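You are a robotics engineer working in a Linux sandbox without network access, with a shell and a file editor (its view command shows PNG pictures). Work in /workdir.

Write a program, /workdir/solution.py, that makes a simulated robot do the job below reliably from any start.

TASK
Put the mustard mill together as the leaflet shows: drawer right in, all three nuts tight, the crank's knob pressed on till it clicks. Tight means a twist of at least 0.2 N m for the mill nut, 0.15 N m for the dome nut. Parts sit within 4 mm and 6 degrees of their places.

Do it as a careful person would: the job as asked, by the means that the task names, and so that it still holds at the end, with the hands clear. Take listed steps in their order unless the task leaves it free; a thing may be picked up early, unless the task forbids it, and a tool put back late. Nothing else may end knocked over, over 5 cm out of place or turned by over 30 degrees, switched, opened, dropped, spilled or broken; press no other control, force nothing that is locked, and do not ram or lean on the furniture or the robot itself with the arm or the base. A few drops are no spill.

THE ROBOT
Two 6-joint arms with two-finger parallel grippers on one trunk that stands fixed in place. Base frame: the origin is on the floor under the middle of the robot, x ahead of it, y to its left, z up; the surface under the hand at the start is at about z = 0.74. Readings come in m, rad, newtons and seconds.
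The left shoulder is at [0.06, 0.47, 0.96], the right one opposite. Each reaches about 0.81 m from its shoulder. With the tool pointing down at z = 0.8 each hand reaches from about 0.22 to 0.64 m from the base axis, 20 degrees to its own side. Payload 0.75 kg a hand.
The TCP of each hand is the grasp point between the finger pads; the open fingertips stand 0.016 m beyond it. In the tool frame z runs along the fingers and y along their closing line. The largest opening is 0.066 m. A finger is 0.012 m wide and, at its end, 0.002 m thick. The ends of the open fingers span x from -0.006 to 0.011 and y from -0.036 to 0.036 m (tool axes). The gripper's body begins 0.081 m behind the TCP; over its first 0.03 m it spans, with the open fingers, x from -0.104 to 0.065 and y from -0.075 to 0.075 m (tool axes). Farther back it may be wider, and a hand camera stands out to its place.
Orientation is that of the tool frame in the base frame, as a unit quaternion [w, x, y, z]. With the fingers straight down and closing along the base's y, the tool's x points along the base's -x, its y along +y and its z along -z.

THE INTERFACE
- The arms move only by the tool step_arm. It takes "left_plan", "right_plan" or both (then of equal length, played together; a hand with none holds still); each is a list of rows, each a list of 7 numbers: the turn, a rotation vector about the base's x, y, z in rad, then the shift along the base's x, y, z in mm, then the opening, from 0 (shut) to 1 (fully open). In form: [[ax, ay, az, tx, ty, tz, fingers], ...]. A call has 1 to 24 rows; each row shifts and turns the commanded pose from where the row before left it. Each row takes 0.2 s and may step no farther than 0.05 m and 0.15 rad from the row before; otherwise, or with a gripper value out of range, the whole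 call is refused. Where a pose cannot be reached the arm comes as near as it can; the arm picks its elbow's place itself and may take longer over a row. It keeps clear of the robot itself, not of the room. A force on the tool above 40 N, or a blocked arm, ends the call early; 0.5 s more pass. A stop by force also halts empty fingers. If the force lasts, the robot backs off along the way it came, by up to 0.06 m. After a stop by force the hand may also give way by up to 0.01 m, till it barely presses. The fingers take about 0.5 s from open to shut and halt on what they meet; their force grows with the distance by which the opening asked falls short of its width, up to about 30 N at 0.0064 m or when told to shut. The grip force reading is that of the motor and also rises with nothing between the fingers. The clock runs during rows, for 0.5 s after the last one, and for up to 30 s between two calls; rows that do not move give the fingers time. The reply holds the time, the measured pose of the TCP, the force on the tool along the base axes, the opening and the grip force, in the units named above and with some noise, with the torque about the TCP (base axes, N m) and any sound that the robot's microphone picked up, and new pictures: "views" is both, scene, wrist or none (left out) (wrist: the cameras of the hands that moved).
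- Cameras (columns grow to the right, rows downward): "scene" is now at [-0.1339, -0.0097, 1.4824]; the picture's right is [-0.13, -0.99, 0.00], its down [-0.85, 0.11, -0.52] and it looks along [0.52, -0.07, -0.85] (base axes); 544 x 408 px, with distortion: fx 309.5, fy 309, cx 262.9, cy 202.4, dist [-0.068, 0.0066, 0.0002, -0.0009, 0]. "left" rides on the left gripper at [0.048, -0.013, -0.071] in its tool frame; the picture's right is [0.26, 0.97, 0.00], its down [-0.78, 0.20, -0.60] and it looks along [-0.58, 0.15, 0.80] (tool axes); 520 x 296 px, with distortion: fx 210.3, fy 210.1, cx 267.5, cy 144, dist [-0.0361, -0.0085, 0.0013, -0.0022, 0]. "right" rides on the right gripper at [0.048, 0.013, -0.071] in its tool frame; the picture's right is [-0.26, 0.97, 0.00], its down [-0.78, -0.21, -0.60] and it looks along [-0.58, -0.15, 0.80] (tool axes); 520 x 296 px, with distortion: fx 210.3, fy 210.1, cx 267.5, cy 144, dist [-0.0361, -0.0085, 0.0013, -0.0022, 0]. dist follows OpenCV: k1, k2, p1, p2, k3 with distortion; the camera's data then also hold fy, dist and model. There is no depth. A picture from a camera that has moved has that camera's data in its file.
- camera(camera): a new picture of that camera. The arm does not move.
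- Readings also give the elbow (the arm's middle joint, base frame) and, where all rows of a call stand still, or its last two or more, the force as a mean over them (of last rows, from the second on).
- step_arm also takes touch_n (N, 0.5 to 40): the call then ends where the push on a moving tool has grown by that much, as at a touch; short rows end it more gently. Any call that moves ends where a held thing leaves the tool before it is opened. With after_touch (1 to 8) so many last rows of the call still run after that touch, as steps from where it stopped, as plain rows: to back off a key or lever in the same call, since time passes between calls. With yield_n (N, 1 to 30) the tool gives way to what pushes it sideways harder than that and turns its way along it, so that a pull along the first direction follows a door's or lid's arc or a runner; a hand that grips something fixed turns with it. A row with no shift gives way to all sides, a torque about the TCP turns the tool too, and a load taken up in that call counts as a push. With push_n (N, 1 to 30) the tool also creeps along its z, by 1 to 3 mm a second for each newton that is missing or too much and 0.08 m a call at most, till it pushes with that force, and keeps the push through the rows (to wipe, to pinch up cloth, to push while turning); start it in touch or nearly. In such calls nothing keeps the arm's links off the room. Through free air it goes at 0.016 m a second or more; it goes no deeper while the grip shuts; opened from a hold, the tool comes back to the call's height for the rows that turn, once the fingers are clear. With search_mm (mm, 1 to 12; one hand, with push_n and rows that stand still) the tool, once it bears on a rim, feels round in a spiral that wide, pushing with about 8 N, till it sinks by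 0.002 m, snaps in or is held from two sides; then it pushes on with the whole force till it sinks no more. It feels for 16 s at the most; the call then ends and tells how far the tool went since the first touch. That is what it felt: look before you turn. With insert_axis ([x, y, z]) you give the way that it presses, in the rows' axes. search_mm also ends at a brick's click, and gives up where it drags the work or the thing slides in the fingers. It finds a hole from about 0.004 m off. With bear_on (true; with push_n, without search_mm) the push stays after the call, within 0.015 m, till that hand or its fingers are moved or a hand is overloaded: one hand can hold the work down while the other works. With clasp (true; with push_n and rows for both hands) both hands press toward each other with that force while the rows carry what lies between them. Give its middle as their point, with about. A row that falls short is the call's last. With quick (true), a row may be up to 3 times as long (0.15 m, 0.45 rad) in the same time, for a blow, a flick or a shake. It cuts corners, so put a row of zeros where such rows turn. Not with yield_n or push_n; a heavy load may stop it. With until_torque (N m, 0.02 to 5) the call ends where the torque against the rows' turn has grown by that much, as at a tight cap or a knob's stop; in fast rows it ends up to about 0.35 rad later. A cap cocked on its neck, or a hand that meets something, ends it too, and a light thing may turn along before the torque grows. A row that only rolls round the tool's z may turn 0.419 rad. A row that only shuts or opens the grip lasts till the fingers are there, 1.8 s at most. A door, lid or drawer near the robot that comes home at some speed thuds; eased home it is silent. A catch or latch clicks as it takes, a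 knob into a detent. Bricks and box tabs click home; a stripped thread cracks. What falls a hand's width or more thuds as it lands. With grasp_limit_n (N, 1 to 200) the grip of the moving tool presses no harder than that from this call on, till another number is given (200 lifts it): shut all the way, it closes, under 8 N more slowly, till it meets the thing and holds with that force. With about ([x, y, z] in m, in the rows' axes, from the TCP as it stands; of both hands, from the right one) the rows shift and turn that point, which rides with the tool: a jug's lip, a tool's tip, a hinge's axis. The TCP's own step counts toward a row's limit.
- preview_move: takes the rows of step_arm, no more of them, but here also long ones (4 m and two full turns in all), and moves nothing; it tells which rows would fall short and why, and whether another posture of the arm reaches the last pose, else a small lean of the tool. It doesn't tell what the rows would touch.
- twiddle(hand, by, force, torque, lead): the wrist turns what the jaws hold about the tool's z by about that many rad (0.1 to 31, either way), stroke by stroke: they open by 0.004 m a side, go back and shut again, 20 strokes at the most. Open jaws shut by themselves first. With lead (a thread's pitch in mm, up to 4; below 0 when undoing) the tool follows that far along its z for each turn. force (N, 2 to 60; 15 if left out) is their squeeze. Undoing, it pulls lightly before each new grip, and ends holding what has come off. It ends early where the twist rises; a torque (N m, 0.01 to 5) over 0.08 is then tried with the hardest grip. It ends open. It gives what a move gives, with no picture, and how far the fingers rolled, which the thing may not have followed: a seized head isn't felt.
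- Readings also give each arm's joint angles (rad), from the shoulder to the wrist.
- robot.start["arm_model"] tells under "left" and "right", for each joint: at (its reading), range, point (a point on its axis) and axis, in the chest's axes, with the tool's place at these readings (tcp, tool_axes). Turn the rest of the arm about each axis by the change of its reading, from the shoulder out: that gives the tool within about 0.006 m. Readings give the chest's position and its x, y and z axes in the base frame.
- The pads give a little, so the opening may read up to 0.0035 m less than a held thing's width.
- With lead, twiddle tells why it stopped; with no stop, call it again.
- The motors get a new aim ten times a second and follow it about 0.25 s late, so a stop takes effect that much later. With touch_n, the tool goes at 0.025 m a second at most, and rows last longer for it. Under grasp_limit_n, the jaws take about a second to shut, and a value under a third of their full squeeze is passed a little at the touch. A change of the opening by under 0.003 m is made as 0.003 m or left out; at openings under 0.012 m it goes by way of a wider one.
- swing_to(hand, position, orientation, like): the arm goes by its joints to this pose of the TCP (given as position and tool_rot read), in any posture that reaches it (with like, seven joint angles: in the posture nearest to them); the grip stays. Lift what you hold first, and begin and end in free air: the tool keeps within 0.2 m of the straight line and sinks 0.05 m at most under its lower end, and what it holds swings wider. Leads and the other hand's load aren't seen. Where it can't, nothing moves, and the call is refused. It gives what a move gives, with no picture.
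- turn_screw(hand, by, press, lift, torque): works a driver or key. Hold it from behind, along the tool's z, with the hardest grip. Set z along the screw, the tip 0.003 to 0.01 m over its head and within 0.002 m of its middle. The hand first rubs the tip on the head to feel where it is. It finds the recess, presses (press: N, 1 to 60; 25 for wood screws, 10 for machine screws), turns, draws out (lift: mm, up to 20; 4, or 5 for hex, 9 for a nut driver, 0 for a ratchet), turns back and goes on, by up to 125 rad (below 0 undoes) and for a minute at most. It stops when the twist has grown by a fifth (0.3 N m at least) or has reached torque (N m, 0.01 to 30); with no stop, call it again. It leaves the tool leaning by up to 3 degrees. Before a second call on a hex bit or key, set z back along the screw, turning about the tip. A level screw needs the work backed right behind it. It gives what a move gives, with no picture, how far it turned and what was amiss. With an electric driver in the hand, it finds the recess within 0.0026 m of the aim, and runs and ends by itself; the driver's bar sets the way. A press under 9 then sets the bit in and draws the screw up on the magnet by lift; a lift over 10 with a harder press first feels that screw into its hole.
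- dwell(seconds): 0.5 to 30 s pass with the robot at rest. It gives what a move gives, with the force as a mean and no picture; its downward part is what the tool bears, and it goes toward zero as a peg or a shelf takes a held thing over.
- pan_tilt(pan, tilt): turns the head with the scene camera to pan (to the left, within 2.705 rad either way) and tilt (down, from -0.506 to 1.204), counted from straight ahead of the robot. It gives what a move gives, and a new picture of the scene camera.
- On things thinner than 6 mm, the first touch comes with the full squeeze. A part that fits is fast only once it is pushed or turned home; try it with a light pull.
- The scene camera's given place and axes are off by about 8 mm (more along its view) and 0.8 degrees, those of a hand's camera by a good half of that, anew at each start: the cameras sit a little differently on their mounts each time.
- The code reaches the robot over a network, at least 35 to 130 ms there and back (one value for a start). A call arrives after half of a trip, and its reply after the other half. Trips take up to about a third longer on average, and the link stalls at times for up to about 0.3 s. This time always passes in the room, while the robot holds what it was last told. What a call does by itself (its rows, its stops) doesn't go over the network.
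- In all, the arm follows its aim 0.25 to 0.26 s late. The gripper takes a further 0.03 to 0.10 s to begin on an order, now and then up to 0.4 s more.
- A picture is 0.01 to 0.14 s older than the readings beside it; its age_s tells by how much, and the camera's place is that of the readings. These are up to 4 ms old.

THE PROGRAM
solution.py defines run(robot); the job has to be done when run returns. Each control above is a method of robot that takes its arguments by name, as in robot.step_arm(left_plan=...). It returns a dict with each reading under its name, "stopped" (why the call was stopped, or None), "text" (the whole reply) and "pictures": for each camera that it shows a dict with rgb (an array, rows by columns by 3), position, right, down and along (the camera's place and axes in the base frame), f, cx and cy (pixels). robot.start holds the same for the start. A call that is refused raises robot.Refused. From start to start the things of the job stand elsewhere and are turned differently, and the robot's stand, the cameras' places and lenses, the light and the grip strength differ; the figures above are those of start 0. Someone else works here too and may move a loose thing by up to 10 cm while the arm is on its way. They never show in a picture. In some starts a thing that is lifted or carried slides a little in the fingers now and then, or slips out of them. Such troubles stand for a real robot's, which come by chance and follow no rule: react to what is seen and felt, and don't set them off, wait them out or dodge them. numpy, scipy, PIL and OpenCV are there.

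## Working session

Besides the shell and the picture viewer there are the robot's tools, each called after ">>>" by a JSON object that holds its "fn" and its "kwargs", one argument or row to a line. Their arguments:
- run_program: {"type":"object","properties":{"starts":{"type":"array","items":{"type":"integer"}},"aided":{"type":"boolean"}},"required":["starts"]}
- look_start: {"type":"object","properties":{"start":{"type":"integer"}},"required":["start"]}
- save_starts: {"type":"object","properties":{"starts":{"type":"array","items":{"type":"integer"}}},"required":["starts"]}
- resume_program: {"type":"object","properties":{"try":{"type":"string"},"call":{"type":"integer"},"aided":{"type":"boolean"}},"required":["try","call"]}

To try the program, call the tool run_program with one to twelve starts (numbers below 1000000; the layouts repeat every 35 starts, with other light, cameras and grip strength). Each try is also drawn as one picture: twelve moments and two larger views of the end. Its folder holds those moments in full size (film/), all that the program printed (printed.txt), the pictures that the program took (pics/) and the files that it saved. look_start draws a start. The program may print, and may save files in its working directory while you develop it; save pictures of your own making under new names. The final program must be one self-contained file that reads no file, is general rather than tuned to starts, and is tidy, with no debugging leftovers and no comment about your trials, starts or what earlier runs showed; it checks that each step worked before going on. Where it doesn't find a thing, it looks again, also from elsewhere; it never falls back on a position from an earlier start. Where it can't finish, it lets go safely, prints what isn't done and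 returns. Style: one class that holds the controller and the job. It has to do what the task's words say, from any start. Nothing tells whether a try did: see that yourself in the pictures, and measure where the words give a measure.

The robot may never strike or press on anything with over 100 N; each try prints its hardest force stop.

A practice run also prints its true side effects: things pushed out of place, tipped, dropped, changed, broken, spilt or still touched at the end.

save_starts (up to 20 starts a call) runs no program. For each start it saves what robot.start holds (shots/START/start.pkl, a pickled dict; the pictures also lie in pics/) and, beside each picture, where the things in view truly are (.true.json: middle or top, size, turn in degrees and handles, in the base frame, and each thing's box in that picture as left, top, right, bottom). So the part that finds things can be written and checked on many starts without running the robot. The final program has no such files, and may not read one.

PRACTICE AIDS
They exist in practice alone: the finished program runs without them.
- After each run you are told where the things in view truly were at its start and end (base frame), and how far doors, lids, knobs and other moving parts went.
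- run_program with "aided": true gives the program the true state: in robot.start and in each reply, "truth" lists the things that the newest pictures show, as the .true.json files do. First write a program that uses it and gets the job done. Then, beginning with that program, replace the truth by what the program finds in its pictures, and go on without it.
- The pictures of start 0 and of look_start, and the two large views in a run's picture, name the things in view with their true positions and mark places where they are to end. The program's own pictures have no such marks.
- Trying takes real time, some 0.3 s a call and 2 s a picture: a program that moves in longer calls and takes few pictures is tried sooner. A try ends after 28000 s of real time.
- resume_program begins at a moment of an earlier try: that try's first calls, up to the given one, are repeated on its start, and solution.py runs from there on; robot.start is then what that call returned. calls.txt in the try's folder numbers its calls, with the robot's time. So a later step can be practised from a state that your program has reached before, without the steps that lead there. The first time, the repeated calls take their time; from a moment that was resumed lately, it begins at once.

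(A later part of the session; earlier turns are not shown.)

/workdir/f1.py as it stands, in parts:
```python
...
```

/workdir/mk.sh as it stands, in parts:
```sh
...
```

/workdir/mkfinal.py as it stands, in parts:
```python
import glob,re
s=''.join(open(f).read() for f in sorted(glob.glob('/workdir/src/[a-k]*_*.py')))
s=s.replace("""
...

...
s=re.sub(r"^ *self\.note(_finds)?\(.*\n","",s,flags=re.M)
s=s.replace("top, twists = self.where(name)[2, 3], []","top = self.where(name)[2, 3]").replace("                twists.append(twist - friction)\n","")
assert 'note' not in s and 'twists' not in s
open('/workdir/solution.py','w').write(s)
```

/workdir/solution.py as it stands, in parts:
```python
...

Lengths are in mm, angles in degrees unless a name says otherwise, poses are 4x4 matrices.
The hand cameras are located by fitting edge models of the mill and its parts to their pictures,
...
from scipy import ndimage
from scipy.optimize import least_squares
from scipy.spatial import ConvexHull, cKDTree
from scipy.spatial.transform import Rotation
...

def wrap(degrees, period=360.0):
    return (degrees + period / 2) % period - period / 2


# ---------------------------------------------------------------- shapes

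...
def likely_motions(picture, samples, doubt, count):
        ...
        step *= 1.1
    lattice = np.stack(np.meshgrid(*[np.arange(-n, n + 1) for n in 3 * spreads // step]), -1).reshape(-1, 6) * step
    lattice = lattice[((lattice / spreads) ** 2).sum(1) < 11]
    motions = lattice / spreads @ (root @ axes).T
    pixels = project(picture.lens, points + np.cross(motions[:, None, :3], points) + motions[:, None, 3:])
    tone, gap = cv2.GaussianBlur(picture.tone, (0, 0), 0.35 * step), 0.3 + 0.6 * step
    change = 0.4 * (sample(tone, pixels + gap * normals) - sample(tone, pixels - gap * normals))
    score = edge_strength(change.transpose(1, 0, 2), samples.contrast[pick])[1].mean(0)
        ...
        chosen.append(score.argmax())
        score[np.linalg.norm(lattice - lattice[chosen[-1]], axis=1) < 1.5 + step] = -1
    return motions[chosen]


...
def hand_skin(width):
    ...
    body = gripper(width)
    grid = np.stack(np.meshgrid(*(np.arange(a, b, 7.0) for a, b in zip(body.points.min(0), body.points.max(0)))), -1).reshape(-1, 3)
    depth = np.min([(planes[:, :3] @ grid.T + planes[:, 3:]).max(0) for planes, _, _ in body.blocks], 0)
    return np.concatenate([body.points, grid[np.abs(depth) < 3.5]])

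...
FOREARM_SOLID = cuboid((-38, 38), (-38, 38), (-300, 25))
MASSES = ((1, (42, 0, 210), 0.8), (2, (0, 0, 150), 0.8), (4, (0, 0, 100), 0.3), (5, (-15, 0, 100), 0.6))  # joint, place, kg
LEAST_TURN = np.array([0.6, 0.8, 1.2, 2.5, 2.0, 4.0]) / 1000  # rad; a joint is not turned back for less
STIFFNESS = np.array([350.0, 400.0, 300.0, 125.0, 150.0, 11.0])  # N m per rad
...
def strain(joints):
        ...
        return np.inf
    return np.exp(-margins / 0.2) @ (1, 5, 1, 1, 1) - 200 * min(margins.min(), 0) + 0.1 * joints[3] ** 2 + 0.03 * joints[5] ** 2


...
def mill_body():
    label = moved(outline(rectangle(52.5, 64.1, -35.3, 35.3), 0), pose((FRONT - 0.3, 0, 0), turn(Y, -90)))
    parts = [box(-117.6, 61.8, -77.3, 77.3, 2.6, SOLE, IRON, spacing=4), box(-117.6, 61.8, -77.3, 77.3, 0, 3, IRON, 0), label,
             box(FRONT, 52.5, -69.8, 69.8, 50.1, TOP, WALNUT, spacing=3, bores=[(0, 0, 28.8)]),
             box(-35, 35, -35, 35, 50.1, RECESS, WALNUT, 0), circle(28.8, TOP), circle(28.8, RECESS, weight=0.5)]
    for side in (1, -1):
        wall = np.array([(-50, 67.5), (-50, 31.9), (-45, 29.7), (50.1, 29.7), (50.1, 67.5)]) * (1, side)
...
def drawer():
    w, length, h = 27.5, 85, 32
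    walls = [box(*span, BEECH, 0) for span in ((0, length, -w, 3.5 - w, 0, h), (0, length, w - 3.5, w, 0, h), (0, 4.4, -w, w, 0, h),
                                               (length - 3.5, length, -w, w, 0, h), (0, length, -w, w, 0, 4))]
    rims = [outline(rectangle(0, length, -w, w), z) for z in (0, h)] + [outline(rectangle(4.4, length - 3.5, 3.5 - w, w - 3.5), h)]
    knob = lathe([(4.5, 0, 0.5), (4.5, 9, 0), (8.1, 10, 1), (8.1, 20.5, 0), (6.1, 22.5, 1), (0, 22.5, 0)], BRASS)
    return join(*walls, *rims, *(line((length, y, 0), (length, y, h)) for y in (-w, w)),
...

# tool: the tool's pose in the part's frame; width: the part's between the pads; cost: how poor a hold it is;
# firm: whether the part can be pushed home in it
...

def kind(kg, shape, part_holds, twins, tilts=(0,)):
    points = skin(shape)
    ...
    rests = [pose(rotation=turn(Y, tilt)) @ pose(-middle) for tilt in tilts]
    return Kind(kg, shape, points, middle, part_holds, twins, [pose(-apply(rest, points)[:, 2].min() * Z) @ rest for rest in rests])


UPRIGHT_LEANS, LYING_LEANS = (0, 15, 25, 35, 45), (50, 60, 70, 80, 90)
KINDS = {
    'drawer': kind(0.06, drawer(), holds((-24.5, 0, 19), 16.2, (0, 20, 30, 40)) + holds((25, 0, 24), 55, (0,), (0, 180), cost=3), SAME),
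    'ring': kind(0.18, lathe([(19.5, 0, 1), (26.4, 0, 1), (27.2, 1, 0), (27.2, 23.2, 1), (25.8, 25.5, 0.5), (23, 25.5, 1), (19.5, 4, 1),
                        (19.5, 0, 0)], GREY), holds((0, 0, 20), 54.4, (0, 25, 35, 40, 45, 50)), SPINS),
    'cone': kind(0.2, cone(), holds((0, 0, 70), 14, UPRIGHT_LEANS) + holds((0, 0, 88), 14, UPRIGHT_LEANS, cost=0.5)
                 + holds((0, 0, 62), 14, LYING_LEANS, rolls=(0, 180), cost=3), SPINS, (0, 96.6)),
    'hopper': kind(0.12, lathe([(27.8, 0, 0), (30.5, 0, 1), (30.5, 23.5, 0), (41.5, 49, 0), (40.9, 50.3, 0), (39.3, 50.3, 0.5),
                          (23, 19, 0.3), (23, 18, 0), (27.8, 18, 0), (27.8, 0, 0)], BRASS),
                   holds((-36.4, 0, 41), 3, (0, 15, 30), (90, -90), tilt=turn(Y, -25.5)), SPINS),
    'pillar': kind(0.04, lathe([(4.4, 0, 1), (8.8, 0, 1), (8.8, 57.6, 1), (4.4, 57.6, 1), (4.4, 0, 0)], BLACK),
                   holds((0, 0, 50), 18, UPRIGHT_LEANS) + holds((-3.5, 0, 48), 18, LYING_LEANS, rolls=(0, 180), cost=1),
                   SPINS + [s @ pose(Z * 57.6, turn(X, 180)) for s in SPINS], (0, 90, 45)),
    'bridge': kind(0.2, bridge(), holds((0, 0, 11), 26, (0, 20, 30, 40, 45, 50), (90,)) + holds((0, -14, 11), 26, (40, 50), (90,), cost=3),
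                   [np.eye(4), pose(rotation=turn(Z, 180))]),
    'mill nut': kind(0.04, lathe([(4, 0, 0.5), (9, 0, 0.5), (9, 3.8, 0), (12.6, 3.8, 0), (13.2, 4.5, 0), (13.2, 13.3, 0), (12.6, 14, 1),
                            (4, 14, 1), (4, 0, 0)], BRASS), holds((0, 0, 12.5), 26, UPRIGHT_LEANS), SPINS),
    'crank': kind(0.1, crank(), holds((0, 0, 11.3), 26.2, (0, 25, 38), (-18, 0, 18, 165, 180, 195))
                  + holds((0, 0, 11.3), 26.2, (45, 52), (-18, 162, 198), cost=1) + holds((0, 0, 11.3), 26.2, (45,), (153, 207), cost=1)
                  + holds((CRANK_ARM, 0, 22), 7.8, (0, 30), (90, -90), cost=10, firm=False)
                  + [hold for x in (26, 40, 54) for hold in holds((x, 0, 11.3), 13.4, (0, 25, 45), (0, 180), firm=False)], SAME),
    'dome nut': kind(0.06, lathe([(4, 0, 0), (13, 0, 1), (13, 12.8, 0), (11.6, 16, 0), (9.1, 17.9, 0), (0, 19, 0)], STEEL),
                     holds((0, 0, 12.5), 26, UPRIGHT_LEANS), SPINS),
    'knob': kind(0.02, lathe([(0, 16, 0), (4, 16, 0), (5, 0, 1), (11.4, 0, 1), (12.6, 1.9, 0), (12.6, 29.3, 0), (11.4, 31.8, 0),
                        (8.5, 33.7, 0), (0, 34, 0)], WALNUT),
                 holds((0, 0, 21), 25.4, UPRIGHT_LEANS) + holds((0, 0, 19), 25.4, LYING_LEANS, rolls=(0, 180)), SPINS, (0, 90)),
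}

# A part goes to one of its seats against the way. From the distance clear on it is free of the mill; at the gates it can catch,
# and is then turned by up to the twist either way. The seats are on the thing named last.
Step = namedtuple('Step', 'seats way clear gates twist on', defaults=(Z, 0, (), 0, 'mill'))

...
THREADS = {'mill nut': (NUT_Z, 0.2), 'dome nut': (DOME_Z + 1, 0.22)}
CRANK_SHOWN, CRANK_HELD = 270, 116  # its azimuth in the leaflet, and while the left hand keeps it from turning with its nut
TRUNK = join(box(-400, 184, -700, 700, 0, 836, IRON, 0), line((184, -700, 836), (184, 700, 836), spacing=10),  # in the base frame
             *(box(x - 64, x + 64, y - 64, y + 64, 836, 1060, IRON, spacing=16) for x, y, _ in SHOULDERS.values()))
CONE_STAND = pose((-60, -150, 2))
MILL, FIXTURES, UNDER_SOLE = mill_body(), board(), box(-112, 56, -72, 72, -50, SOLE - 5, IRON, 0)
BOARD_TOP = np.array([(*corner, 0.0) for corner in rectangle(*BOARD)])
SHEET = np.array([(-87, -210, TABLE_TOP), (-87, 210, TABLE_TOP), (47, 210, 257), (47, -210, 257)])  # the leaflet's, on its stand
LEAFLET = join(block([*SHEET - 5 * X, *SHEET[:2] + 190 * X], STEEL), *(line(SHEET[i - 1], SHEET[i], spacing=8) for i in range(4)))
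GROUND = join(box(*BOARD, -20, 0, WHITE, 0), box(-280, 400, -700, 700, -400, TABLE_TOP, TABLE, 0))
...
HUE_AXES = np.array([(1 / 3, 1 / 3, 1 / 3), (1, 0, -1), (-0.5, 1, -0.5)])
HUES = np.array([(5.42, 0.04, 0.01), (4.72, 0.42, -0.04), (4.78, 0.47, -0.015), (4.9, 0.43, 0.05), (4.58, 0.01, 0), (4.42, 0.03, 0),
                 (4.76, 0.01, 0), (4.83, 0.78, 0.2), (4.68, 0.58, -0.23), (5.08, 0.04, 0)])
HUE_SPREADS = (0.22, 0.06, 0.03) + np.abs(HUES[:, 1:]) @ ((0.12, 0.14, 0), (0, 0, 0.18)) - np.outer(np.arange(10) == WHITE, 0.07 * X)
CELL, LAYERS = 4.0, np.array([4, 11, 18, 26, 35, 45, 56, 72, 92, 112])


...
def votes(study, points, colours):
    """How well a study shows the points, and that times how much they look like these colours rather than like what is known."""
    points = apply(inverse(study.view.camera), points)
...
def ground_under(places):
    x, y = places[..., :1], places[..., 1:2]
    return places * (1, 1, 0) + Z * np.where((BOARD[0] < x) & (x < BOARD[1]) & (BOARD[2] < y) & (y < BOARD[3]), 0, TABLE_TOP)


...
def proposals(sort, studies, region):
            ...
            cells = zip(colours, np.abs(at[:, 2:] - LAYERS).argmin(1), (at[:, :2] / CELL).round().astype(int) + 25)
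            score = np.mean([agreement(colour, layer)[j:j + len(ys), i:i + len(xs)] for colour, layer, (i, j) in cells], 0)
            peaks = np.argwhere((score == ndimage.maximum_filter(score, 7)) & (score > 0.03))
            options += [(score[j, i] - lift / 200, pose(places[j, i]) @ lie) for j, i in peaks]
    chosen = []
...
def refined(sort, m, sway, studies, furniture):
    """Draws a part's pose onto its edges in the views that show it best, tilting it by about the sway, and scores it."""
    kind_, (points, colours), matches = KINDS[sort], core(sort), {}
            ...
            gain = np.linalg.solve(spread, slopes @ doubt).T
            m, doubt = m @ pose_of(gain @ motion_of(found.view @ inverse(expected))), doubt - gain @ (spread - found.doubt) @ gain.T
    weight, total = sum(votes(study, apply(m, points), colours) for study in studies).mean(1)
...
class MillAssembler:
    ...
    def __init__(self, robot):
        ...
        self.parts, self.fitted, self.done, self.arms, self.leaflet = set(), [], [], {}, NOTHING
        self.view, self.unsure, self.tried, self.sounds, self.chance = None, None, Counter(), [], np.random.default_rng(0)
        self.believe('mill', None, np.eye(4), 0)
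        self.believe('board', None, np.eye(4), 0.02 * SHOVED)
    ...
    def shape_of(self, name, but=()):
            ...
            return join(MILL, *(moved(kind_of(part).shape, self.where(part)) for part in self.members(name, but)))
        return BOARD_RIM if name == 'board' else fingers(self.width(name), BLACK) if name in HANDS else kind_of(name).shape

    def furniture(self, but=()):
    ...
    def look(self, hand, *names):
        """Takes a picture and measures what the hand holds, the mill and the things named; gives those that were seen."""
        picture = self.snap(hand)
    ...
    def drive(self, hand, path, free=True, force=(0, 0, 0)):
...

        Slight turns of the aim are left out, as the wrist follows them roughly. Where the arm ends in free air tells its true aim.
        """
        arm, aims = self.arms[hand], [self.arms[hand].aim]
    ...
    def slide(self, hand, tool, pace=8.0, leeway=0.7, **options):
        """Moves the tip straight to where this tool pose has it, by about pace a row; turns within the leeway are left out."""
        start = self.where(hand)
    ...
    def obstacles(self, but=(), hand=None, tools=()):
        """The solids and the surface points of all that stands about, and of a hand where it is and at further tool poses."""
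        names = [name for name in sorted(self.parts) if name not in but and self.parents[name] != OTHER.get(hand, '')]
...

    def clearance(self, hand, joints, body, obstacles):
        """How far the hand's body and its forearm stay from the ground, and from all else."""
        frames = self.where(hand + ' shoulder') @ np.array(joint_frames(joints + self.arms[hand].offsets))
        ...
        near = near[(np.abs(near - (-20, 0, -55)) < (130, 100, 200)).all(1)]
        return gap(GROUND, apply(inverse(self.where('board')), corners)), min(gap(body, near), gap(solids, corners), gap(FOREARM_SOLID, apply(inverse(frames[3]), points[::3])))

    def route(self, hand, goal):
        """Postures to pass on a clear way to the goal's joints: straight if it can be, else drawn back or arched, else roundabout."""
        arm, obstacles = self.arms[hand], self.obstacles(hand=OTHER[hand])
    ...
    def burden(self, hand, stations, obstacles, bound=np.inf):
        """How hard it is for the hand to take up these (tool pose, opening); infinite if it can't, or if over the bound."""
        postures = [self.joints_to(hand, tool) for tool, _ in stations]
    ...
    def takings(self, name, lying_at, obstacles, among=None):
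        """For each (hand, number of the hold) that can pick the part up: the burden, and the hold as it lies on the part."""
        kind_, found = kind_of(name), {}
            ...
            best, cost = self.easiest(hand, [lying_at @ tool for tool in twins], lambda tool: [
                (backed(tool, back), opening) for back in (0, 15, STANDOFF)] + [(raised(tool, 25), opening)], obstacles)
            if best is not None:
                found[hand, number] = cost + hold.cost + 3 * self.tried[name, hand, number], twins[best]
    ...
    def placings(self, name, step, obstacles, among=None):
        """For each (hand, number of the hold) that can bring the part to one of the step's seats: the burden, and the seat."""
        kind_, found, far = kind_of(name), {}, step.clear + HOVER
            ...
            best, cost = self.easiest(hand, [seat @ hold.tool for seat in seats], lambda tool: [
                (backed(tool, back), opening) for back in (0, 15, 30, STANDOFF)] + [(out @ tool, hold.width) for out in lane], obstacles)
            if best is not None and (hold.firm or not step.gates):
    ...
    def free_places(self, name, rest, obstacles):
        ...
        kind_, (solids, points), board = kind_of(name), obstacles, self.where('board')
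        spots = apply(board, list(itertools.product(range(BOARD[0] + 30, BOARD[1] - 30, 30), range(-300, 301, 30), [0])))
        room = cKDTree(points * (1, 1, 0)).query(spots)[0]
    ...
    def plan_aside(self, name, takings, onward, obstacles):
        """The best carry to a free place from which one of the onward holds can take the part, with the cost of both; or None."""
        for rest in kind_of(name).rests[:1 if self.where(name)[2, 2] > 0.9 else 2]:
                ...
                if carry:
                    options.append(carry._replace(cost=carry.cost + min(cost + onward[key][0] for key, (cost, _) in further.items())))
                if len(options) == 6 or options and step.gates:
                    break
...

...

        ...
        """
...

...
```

```bash
cd /workdir && cat > /tmp/tidy.py <<'EOF'
import re
def sub(f, pairs):
    p='/workdir/src/'+f+'.py'; s=open(p).read()
    for a,b in pairs:
        if isinstance(a,tuple):
            i=s.index(a[0]); j=s.index(a[1],i)+len(a[1]); assert s.count(a[0])==1,(f,a); s=s[:i]+b+s[j:]
        else:
            assert s.count(a)==1,(f,a,s.count(a)); s=s.replace(a,b)
    open(p,'w').write(s)
sub('a_geom',[("from scipy.optimize import least_squares\n",""),
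 (("def wrap(","period / 2\n\n\n"),""),
 ("Lengths are in mm, angles in degrees unless a name says otherwise, poses are 4x4 matrices.","Lengths are in mm, angles in degrees (those of joints and of small motions in rad), poses are 4x4 matrices.")])
sub('b_fit',[(("    lattice = np.stack(np.meshgrid(*[np.arange(-n","motions = lattice / spreads @ (root @ axes).T\n"),
"""    trials = step * lattice(*(np.arange(-n, n + 1) for n in 3 * spreads // step))
    trials = trials[((trials / spreads) ** 2).sum(1) < 11]
    motions = trials / spreads @ (root @ axes).T
"""),
 ("tone, gap = cv2","tone, span = cv2"),("pixels + gap * normals) - sample(tone, pixels - gap * normals","pixels + span * normals) - sample(tone, pixels - span * normals"),
 ("((lattice / spreads) ** 2).sum(1)\n","((trials / spreads) ** 2).sum(1)\n"),("norm(lattice - lattice[chosen","norm(trials - trials[chosen")])
sub('c0_hand',[(("    grid = np.stack(np.meshgrid","reshape(-1, 3)\n"),"    grid = lattice(*(np.arange(a, b, 7.0) for a, b in zip(body.points.min(0), body.points.max(0))))\n")])
sub('d_arm',[(("MASSES = ","# joint, place, kg\n"),"# Each mass has its joint, its place and its kg.\nMASSES = ((1, (42, 0, 210), 0.8), (2, (0, 0, 150), 0.8), (4, (0, 0, 100), 0.3), (5, (-15, 0, 100), 0.6))\n"),
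 (("    return np.exp(-margins / 0.2)","joints[5] ** 2\n"),"    nearness = np.exp(-margins / 0.2) @ (1, 5, 1, 1, 1) - 200 * min(margins.min(), 0)\n    return nearness + 0.1 * joints[3] ** 2 + 0.03 * joints[5] ** 2\n")])
sub('d_parts',[
 (("    parts = [box(-117.6","circle(28.8, RECESS, weight=0.5)]\n"),
"""    parts = [box(-117.6, 61.8, -77.3, 77.3, 2.6, SOLE, IRON, spacing=4), box(-117.6, 61.8, -77.3, 77.3, 0, 3, IRON, 0),
             label, box(FRONT, 52.5, -69.8, 69.8, 50.1, TOP, WALNUT, spacing=3, bores=[(0, 0, 28.8)]),
             box(-35, 35, -35, 35, 50.1, RECESS, WALNUT, 0), circle(28.8, TOP), circle(28.8, RECESS, weight=0.5)]
"""),
 (("    walls = [box(*span, BEECH, 0)","w - 3.5), h)]\n"),
"""    spans = ((0, length, -w, 3.5 - w, 0, h), (0, length, w - 3.5, w, 0, h), (0, 4.4, -w, w, 0, h),
             (length - 3.5, length, -w, w, 0, h), (0, length, -w, w, 0, 4))
    walls = [box(*span, BEECH, 0) for span in spans]
    rims = [outline(rectangle(0, length, -w, w), z) for z in (0, h)]
    rims.append(outline(rectangle(4.4, length - 3.5, 3.5 - w, w - 3.5), h))
"""),
 (("# tool: the tool's pose in the part's frame","# tool: the tool's pose in the part's frame"),
"""RING = lathe([(19.5, 0, 1), (26.4, 0, 1), (27.2, 1, 0), (27.2, 23.2, 1), (25.8, 25.5, 0.5), (23, 25.5, 1),
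              (19.5, 4, 1), (19.5, 0, 0)], GREY)
HOPPER = lathe([(27.8, 0, 0), (30.5, 0, 1), (30.5, 23.5, 0), (41.5, 49, 0), (40.9, 50.3, 0), (39.3, 50.3, 0.5),
                (23, 19, 0.3), (23, 18, 0), (27.8, 18, 0), (27.8, 0, 0)], BRASS)
PILLAR = lathe([(4.4, 0, 1), (8.8, 0, 1), (8.8, 57.6, 1), (4.4, 57.6, 1), (4.4, 0, 0)], BLACK)
MILL_NUT = lathe([(4, 0, 0.5), (9, 0, 0.5), (9, 3.8, 0), (12.6, 3.8, 0), (13.2, 4.5, 0), (13.2, 13.3, 0), (12.6, 14, 1),
                  (4, 14, 1), (4, 0, 0)], BRASS)
DOME_NUT = lathe([(4, 0, 0), (13, 0, 1), (13, 12.8, 0), (11.6, 16, 0), (9.1, 17.9, 0), (0, 19, 0)], STEEL)
KNOB = lathe([(0, 16, 0), (4, 16, 0), (5, 0, 1), (11.4, 0, 1), (12.6, 1.9, 0), (12.6, 29.3, 0), (11.4, 31.8, 0),
              (8.5, 33.7, 0), (0, 34, 0)], WALNUT)

# tool: the tool's pose in the part's frame"""),
 (("UPRIGHT_LEANS, LYING_LEANS = ","(0, 90)),\n}\n"),
"""UPRIGHT_LEANS, LYING_LEANS = (0, 15, 25, 35, 45), (50, 60, 70, 80, 90)
HUB = (0, 0, 11.3)
KINDS = {
    'drawer': kind(0.06, drawer(), SAME,
                   holds((-24.5, 0, 19), 16.2, (0, 20, 30, 40)) + holds((25, 0, 24), 55, (0,), (0, 180), cost=3)),
    'ring': kind(0.18, RING, SPINS, holds((0, 0, 20), 54.4, (0, 25, 35, 40, 45, 50))),
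    'cone': kind(0.2, cone(), SPINS,
                 holds((0, 0, 70), 14, UPRIGHT_LEANS) + holds((0, 0, 88), 14, UPRIGHT_LEANS, cost=0.5)
                 + holds((0, 0, 62), 14, LYING_LEANS, rolls=(0, 180), cost=3), tilts=(0, 96.6)),
    'hopper': kind(0.12, HOPPER, SPINS, holds((-36.4, 0, 41), 3, (0, 15, 30), (90, -90), tilt=turn(Y, -25.5))),
    'pillar': kind(0.04, PILLAR, SPINS + [spin @ pose(Z * 57.6, turn(X, 180)) for spin in SPINS],
                   holds((0, 0, 50), 18, UPRIGHT_LEANS) + holds((-3.5, 0, 48), 18, LYING_LEANS, rolls=(0, 180), cost=1),
                   tilts=(0, 90, 45)),
    'bridge': kind(0.2, bridge(), [np.eye(4), pose(rotation=turn(Z, 180))],
                   holds((0, 0, 11), 26, (0, 20, 30, 40, 45, 50), (90,))
                   + holds((0, -14, 11), 26, (40, 50), (90,), cost=3)),
    'mill nut': kind(0.04, MILL_NUT, SPINS, holds((0, 0, 12.5), 26, UPRIGHT_LEANS)),
    'crank': kind(0.1, crank(), SAME,
                  holds(HUB, 26.2, (0, 25, 38), (-18, 0, 18, 165, 180, 195))
                  + holds(HUB, 26.2, (45, 52), (-18, 162, 198), cost=1) + holds(HUB, 26.2, (45,), (153, 207), cost=1)
                  + holds((CRANK_ARM, 0, 22), 7.8, (0, 30), (90, -90), cost=10, firm=False)
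                  + sum((holds((x, 0, 11.3), 13.4, (0, 25, 45), (0, 180), firm=False) for x in (26, 40, 54)), [])),
    'dome nut': kind(0.06, DOME_NUT, SPINS, holds((0, 0, 12.5), 26, UPRIGHT_LEANS)),
    'knob': kind(0.02, KNOB, SPINS,
                 holds((0, 0, 21), 25.4, UPRIGHT_LEANS) + holds((0, 0, 19), 25.4, LYING_LEANS, rolls=(0, 180)),
                 tilts=(0, 90)),
}
"""),
 ("def kind(kg, shape, part_holds, twins, tilts","def kind(kg, shape, twins, part_holds, tilts"),
 (("    return Kind(kg, shape, points, middle","for rest in rests])\n"),"    rests = [pose(-apply(rest, points)[:, 2].min() * Z) @ rest for rest in rests]\n    return Kind(kg, shape, points, middle, part_holds, twins, rests)\n"),
 (("# A part goes to one of its seats","named last.\n"),"# A part goes to one of its seats against the way. From the distance clear on it is free of the mill; at the gates\n# it can catch, and is then turned by up to the twist either way. The seats are on the thing named last.\n"),
 (("CRANK_SHOWN, CRANK_HELD = ","for x, y, _ in SHOULDERS.values()))\n"),
"""# The crank's azimuth in the leaflet, and while the left hand keeps it from turning with its nut.
CRANK_SHOWN, CRANK_HELD = 270, 116
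# The robot's trunk and shoulders, in the base frame.
TRUNK = join(box(-400, 184, -700, 700, 0, 836, IRON, 0), line((184, -700, 836), (184, 700, 836), spacing=10),
             *(box(x - 64, x + 64, y - 64, y + 64, 836, 1060, IRON, spacing=16) for x, y, _ in SHOULDERS.values()))
"""),
 (("SHEET = np.array(","on its stand\n"),"# The leaflet's corners, on its stand.\nSHEET = np.array([(-87, -210, TABLE_TOP), (-87, 210, TABLE_TOP), (47, 210, 257), (47, -210, 257)])\n"),
])
sub('d_search',[
 (("HUES = np.array(","0.07 * X)\n"),
"""HUES = np.array([(5.42, 0.04, 0.01), (4.72, 0.42, -0.04), (4.78, 0.47, -0.015), (4.9, 0.43, 0.05), (4.58, 0.01, 0),
                 (4.42, 0.03, 0), (4.76, 0.01, 0), (4.83, 0.78, 0.2), (4.68, 0.58, -0.23), (5.08, 0.04, 0)])
HUE_SPREADS = ((0.22, 0.06, 0.03) + np.abs(HUES[:, 1:]) @ ((0.12, 0.14, 0), (0, 0, 0.18))
               - np.outer(np.arange(len(HUES)) == WHITE, 0.07 * X))
"""),
 (("    return places * (1, 1, 0) + Z * np.where","TABLE_TOP)\n"),"    on_board = (BOARD[0] < x) & (x < BOARD[1]) & (BOARD[2] < y) & (y < BOARD[3])\n    return places * (1, 1, 0) + Z * np.where(on_board, 0, TABLE_TOP)\n"),
 (("            score = np.mean([agreement(colour","0)\n"),"            score = np.mean([agreement(colour, layer)[j:j + len(ys), i:i + len(xs)]\n                             for colour, layer, (i, j) in cells], 0)\n"),
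 ("How well a study shows the points, and that times how much they look like these colours rather than like what is known.","How well a study shows the points, and that times how much more they look like these colours than the known."),
 ("Draws a part's pose onto its edges in the views that show it best, tilting it by about the sway, and scores it.","Draws a part's pose onto its edges in the best views of it, tilting it by about the sway, and scores it."),
 ("            m, doubt = m @ pose_of(gain @ motion_of(found.view @ inverse(expected))), doubt - gain","            m = m @ pose_of(gain @ motion_of(found.view @ inverse(expected)))\n            doubt = doubt - gain"),
])
sub('e_belief',[
 ("        self.view, self.unsure, self.tried, self.sounds, self.chance = None, None, Counter(), [], np.random.default_rng(0)\n","        self.view, self.unsure, self.tried, self.sounds = None, None, Counter(), []\n        self.chance = np.random.default_rng(0)\n"),
 (("        return BOARD_RIM if name == 'board'","kind_of(name).shape\n"),"        if name in HANDS:\n            return fingers(self.width(name), BLACK)\n        return BOARD_RIM if name == 'board' else kind_of(name).shape\n"),
 ("Takes a picture and measures what the hand holds, the mill and the things named; gives those that were seen.","Takes a picture and measures what the hand holds, the mill and the things named; gives those seen."),
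])
sub('f_motion',[
 ("follows them roughly. Where the arm ends in free air tells its true aim.","follows them roughly.\n        Where the arm ends in free air tells its true aim."),
 ("Moves the tip straight to where this tool pose has it, by about pace a row; turns within the leeway are left out.","Moves the tip straight to where this tool pose has it, about pace a row; skips turns within the leeway."),
 ("The solids and the surface points of all that stands about, and of a hand where it is and at further tool poses.","The solids and surface points of all that stands about, and of a hand where it is and at further poses."),
 (("        return gap(GROUND, apply(inverse(self.where('board')), corners)), min(","points[::3])))\n"),"        forearm = gap(FOREARM_SOLID, apply(inverse(frames[3]), points[::3]))\n        ground = gap(GROUND, apply(inverse(self.where('board')), corners))\n        return ground, min(gap(body, near), gap(solids, corners), forearm)\n"),
 ("Postures to pass on a clear way to the goal's joints: straight if it can be, else drawn back or arched, else roundabout.","Postures on a clear way to the goal's joints: straight, else drawn back or arched, else roundabout."),
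])
sub('g_handle',[
 ("How hard it is for the hand to take up these (tool pose, opening); infinite if it can't, or if over the bound.","How hard it is for the hand to take up these (tool pose, opening); infinite if it can't within the bound."),
 ("For each (hand, number of the hold) that can pick the part up: the burden, and the hold as it lies on the part.","For each (hand, number of the hold) that can pick the part up: the burden, and the hold on the part."),
 ("For each (hand, number of the hold) that can bring the part to one of the step's seats: the burden, and the seat.","For each (hand, number of the hold) that can bring the part to a seat of the step: the burden and seat."),
 ("The best carry to a free place from which one of the onward holds can take the part, with the cost of both; or None.","The best carry to a free place where an onward hold can take the part, with the cost of both; or None."),
 ("The next carry: of the part to its seat, or else to where it can be held better, or else of what is in its way.","The next carry: of the part to its seat, else to where it can be held better, else of what is in its way."),
 ("Posts a free hand where its camera sees the target across a direction, clear of the other hand's tool poses.","Posts a free hand where its camera sees the target across a direction, clear of the other's tool poses."),
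 ("Takes the held part to its seat, with the other hand watching where it has to fit; gives the hands that see it.","Takes the held part to its seat, the other hand watching where it has to fit; gives the hands that see it."),
 (("                (backed(tool, back), opening) for back in (0, 15, 30, STANDOFF)]","obstacles)\n"),"                *((backed(tool, back), opening) for back in (0, 15, 30, STANDOFF)),\n                *((out @ tool, hold.width) for out in lane)], obstacles)\n"),
 ("                (backed(tool, back), opening) for back in (0, 15, STANDOFF)] + [(raised(tool, 25), opening)], obstacles)\n","                *((backed(tool, back), opening) for back in (0, 15, STANDOFF)), (raised(tool, 25), opening)], obstacles)\n"),
 (("        spots = apply(board, list(itertools.product(","[0])))\n"),"        xs, ys = range(BOARD[0] + 30, BOARD[1] - 30, 30), range(-300, 301, 30)\n        spots = apply(board, list(itertools.product(xs, ys, [0])))\n"),
 (("                    options.append(carry._replace(cost=carry.cost + min(","further.items())))\n"),"                    rest_of_way = min(cost + onward[key][0] for key, (cost, _) in further.items())\n                    options.append(carry._replace(cost=carry.cost + rest_of_way))\n"),
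 (("        step = STEPS[sort_of(name)]\n        under = pose(CRANK_Z * Z,","else np.eye(4)\n"),"        step, under = STEPS[sort_of(name)], np.eye(4)\n        if step.on == 'crank' and 'crank' in self.fitted:\n            under = pose(CRANK_Z * Z, turn(Z, self.crank_heading()))\n"),
 (("        self.loosen(name, doubt_of(pose(kind_of(name).middle, self.where","(1.5, 1.5, 0.5)))\n"),"        upright = pose(kind_of(name).middle, self.where(name)[:3, :3].T)\n        self.loosen(name, doubt_of(upright, (0.5, 0.5, 2), (1.5, 1.5, 0.5)))\n"),
 (("        if not [camera for camera in cameras","crank_looks_red())]:\n"),"        if not [camera for camera in cameras\n                if name in self.look(camera, name) and (name != 'crank' or self.crank_looks_red())]:\n"),
])
sub('h_screw',[
 ("Through how many of the tool poses the hand can go at ease, free to draw back; less a little for the strain.","Through how many of the tool poses the hand can go at ease, free to draw back; less a little for strain."),
 (('"""Runs a nut down its thread',"farther along it.\n"),'''"""Runs a nut down its thread stroke by stroke, till three grips in a row have met the twist that is tight.

        A first stroke with open fingers tells how much of the twist read is the arm's own friction. As that varies
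        along the arc, each of the three grips has to meet the twist farther along it.
'''),
 (("                twist = self.twist_after(hand, name,\n","leg[-1]\n"),"""                twist = self.twist_after(hand, name, [tool(azimuth, lean, lower) for azimuth in leg])
                met = twist - friction > tight and count >= min(2 * firm, len(legs) // 2) or self.readings['stopped']
                reached = leg[-1]
"""),
 ("            top, twists = self.where(name)[2, 3], []\n","            top, lower = self.where(name)[2, 3], 1.5 if turned < 400 else 0.5\n            twists = []\n"),
 ("Turns the crank toward an azimuth, as far as one of the hands can, with the open fingers astride its end; gives that hand.","Turns the crank toward an azimuth as far as a hand can, the open fingers astride its end; gives that hand."),
 ("Whether the last picture is red where the crank is thought to be, as the leaflet's drawings can feign its edges.","Whether the last picture is red where the crank is thought to be; the leaflet's lines can feign its edges."),
 ("Looks whether the crank stands on the mill as thought; if not, takes the swing that fits best for the next try.","Looks whether the crank stands as thought; if not, takes the swing that fits best for the next try."),
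 (("        picture, along = self.view.picture, apply(","[5]))\n"),"        picture = self.view.picture\n        along = apply(inverse(self.view.camera) @ self.lie_of('crank'), lattice(range(-8, 87, 2), [0], [5]))\n"),
 (("        obstacles = self.obstacles(but=['knob'])\n        cost, hand","range(0, 360, 15)))\n"),
"""        def option(hand, azimuth, lean):
            stations = [(tool(azimuth, lean, above), 0) for above in (-8, 25)]
            return self.burden(hand, stations, obstacles) + lean / 10, hand, azimuth, lean

        obstacles, ways = self.obstacles(but=['knob']), itertools.product(HANDS, range(0, 360, 15), UPRIGHT_LEANS)
        cost, hand, *slant = min(itertools.starmap(option, ways))
"""),
])
sub('i_find',[
 (("        self.believe('base', 'board', inverse(board_),","adjoint(board_).T)\n"),"        doubt = adjoint(board_) @ doubt_of(np.eye(4), (0.3, 0.3, 2), (12, 12, 4)) @ adjoint(board_).T\n        self.believe('base', 'board', inverse(board_), doubt)\n"),
 (("        view = inverse(self.where('scene camera'))\n","range(-20, 21, 2))[0])\n"),"        view, places = inverse(self.where('scene camera')), lattice(range(170, 320, 5), range(-200, 200, 5), [0])\n        self.leaflet = moved(LEAFLET, white_sheet(picture, view, SHEET, places, range(-20, 21, 2))[0])\n"),
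 (("        places = lattice(range(-280, 121, 80)","(1, 1, 0)\n"),"        places = lattice(range(-280, 121, 80), range(-400, 401, 80), [190])\n        places += self.chance.uniform(-20, 20, 3) * (1, 1, 0)\n"),
 (("                options.append((hand, tool,","(1 - cost / 10)))\n"),"                nearness = np.minimum(300 / np.linalg.norm(rays, axis=1), 1)\n                options.append((hand, tool, shown * nearness ** 3 * (1 - cost / 10)))\n"),
 (("            if min(self.clearance(hand, self.joints_to(hand, tool), gripper(WIDEST),","< 60:\n"),"            with_other_hand = self.obstacles(hand=OTHER[hand])\n            if min(self.clearance(hand, self.joints_to(hand, tool), gripper(WIDEST), with_other_hand)) < 60:\n"),
 (("        finds = [refined(sort, m, sway or","for m in guesses]\n"),"        sways = [sway or (10 if sort == 'crank' or 0.1 < abs(m[2, 2]) < 0.9 else 0.5) for m in guesses]\n        finds = [refined(sort, m, tilt, studies, furniture) for m, tilt in zip(guesses, sways)]\n"),
 (("                find = self.best_find(name, guesses\n","7)), studies)\n"),"                guesses += itertools.islice(proposals(sort_of(name), studies, region), 7)\n                find = self.best_find(name, guesses, studies)\n"),
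 ("Takes pictures from above, each from where it shows most of the spots not well seen so far; yields what each showed.","Takes pictures from above, each of most of the spots not well seen so far; yields what each showed."),
 ("Searches for the parts that are missing: round where they were last, then all over the table and from other places.","Searches for missing parts: round where they were last, then all over the table and from other places."),
])
sub('j_job',[("Gets both hands out of what they were at. A part still held goes back; the one in question is to be found anew.","Gets both hands out of what they were at. A part still held goes back; the one in question is sought anew.")])
EOF
mkdir -p old/src_v13 && cp src/*.py old/src_v13/ && python3 /tmp/tidy.py && sed -i 's/^s=s.replace("top, twists.*$/s=s.replace("            twists = []\\n","").replace("                twists.append(twist - friction)\\n","")/' mkfinal.py && python3 mkfinal.py && awk 'length>120 {print FNR": "$0}' solution.py; python3 lint.py solution.py 120; wc -l solution.py
```

```text
unused local i genexpr
unused local back moved
unused local out lathe
unused local a edges_seen_from
unused local frame skin
unused local pixels pixel_motion
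unused local width finger_corners
unused local side finger_corners
unused local grow finger_corners
unused local w joints_for
unused local along joint_path
unused local point holds
unused local width holds
unused local azimuths holds
unused local rolls holds
unused local tilt holds
unused local cost holds
unused local firm holds
unused local z over_studs
unused local inward white_sheet
unused local blue_at white_sheet
unused local agreement proposals
unused local name members
unused local but members
unused local camera hands_in_view
unused local but obstacles
unused local arch route
unused local self best_carry
unused local under step_for
unused local taken step_for
unused local tool_of longest_arc
unused local obstacles lead_crank
unused local studies best_find
unused local sway best_find
unused local furniture best_find
unused local sort best_find
unused local sole best_find
unused globals []
unused attrs ['__init__', 'assemble']
long lines []
2026 solution.py
```

```bash
cd /workdir && OMP_NUM_THREADS=1 python3 - <<'EOF'
import ast,numpy as np
A={};B={}
sa,sb=open('/tmp/before.py').read(),open('solution.py').read()
exec(sa,A);exec(sb,B)
def eq(a,b):
    if isinstance(a,np.ndarray): return np.shape(a)==np.shape(b) and np.allclose(a,b)
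    if isinstance(a,dict): return a.keys()==b.keys() and all(eq(a[k],b[k]) for k in a)
    if isinstance(a,(list,tuple)): return len(a)==len(b) and all(eq(x,y) for x,y in zip(a,b))
    return a==b
print('consts differing',[k for k in A if k.isupper() and not eq(A[k],B.get(k))])
print('hand_skin',eq(A['hand_skin'](40),B['hand_skin'](40)))
def fs(s):
    out={}
    for n in ast.walk(ast.parse(s)):
        if isinstance(n,ast.FunctionDef) and n.col_offset<=4:
            out[n.name]=[ast.dump(x) for x in n.body if not(isinstance(x,ast.Expr) and isinstance(x.value,ast.Constant))]
    return out
fa,fb=fs(sa),fs(sb); print('changed',[k for k in fa if fa[k]!=fb.get(k)])
for n in ast.walk(ast.parse(sb)):
    if isinstance(n,ast.FunctionDef):
        st={x.id for x in ast.walk(n) if isinstance(x,ast.Name) and isinstance(x.ctx,ast.Store)}|{a.arg for a in n.args.args}
        ld={x.id for x in ast.walk(n) if isinstance(x,ast.Name) and isinstance(x.ctx,ast.Load)}
        if st-ld-{'_'}: print('unused',n.name,st-ld-{'_'})
EOF
cat t_dry.py | head -30; sh mk.sh f1.py >/dev/null; OMP_NUM_THREADS=1 python3 t_dry.py 1 3 2>&1 | cut -c1-400 | tail -8
```

```text
consts differing []
hand_skin True
changed ['wrap', 'likely_motions', 'hand_skin', 'strain', 'drawer', 'kind', 'ground_under', 'refined', '__init__', 'shape_of', 'clearance', 'takings', 'placings', 'free_places', 'plan_aside', 'step_for', 'pick', 'tighten', 'crank_looks_red', 'press_knob', 'find_mill', 'survey', 'best_find', 'search']
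unused best_carry {'self'}
import sys; ks=list(map(int,sys.argv[1:])); sys.argv[0]='y'; exec(open('/workdir/t_plan.py').read())
Dev0=Dev
class Refused(Exception): pass
R.Refused=Refused
class Dev(Dev0):
    ev=None; worst=0; rows=0
    def say(s,*a):
        if a[0] in ('TROUBLE',) and len([e for e in s.ev if 'TROUBLE' in e])<2: s.ev.append(' '.join(map(str,(*a,s.unsure))))
        if a[0]=='friction': s.ev.append(f'arc {a[1][0]}{a[2]}:{a[3]-a[4]}')
        if a[0]=='PLAN' and a[1]=='crank': s.ev.append(f'CRANK {a[2][0]} {a[3]} {a[5]}'.replace('cost ','').replace(' lean ','/').replace(' az',''))
        if a[0]=='LEAD': s.ev.append(f'lead {a[1][0][0]}{a[1][1]},{a[1][2]}:{a[2]:.0f}/{a[3]}')
        if a[0]=='PRESS': s.ev.append(f'press {a[2][0]}{a[3]}:{a[1]:.1f}')
        if a[0]=='post' and not a[1]: s.ev.append('nopost '+str(s.unsure))
    def checkpoint(s,t): pass
    def find_mill(s): pass
    def find_parts(s):
        for n in PARTS: s.parts.add(n)
    def take_command(s,h): pass
    def drive(s,hand,path,free=True,force=(0,0,0)):
        s.arms[hand].joints=np.array(path[-1]); s.poses[hand+' joints']=tool_at(path[-1]); s.rows+=len(path)
        for q in path:
            if ((q<LIMITS[:,0])|(q>LIMITS[:,1])).any(): s.ev.append(f'LIMIT {s.unsure} {q}'); break
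        if force[2]<-10: s.sounds.append('snap')
        s.readings['stopped']=None
    def set_opening(s,hand,o):
        s.arms[hand].opening=o; s.readings[hand+'_gripper_width']=min(o,66)/1000
    def grip(s,hand,w): s.set_opening(hand,w); return True
    def crank_looks_red(s): return True
    def look(s,hand,*names): return {s.arms[hand].load,'mill',*names}
    def twist_after(s,hand,name,tools):
1 [560 -17] 3553 nopost drawer|arc r50:125|arc l50:110|CRANK l mill 9.3 pick 13/38 place -45/38|lead l70,0:11/10|arc r50:95|lead l45,0:20/40|lead r45,-15:23/22|press r[30, 25]:4.6 23s OK
3 [510 -67] 3616 arc r15:150|arc l45:105|CRANK l board 14.2 pick 72/23 place 0/0|CRANK l mill 7.3 pick -72/52 place -52/52|lead l45,0:4/3|arc r50:90|lead l45,0:18/40|lead r45,-30:18/24|lead r45,0:9/8|press r[30, 15]:2.7 25s OK
```

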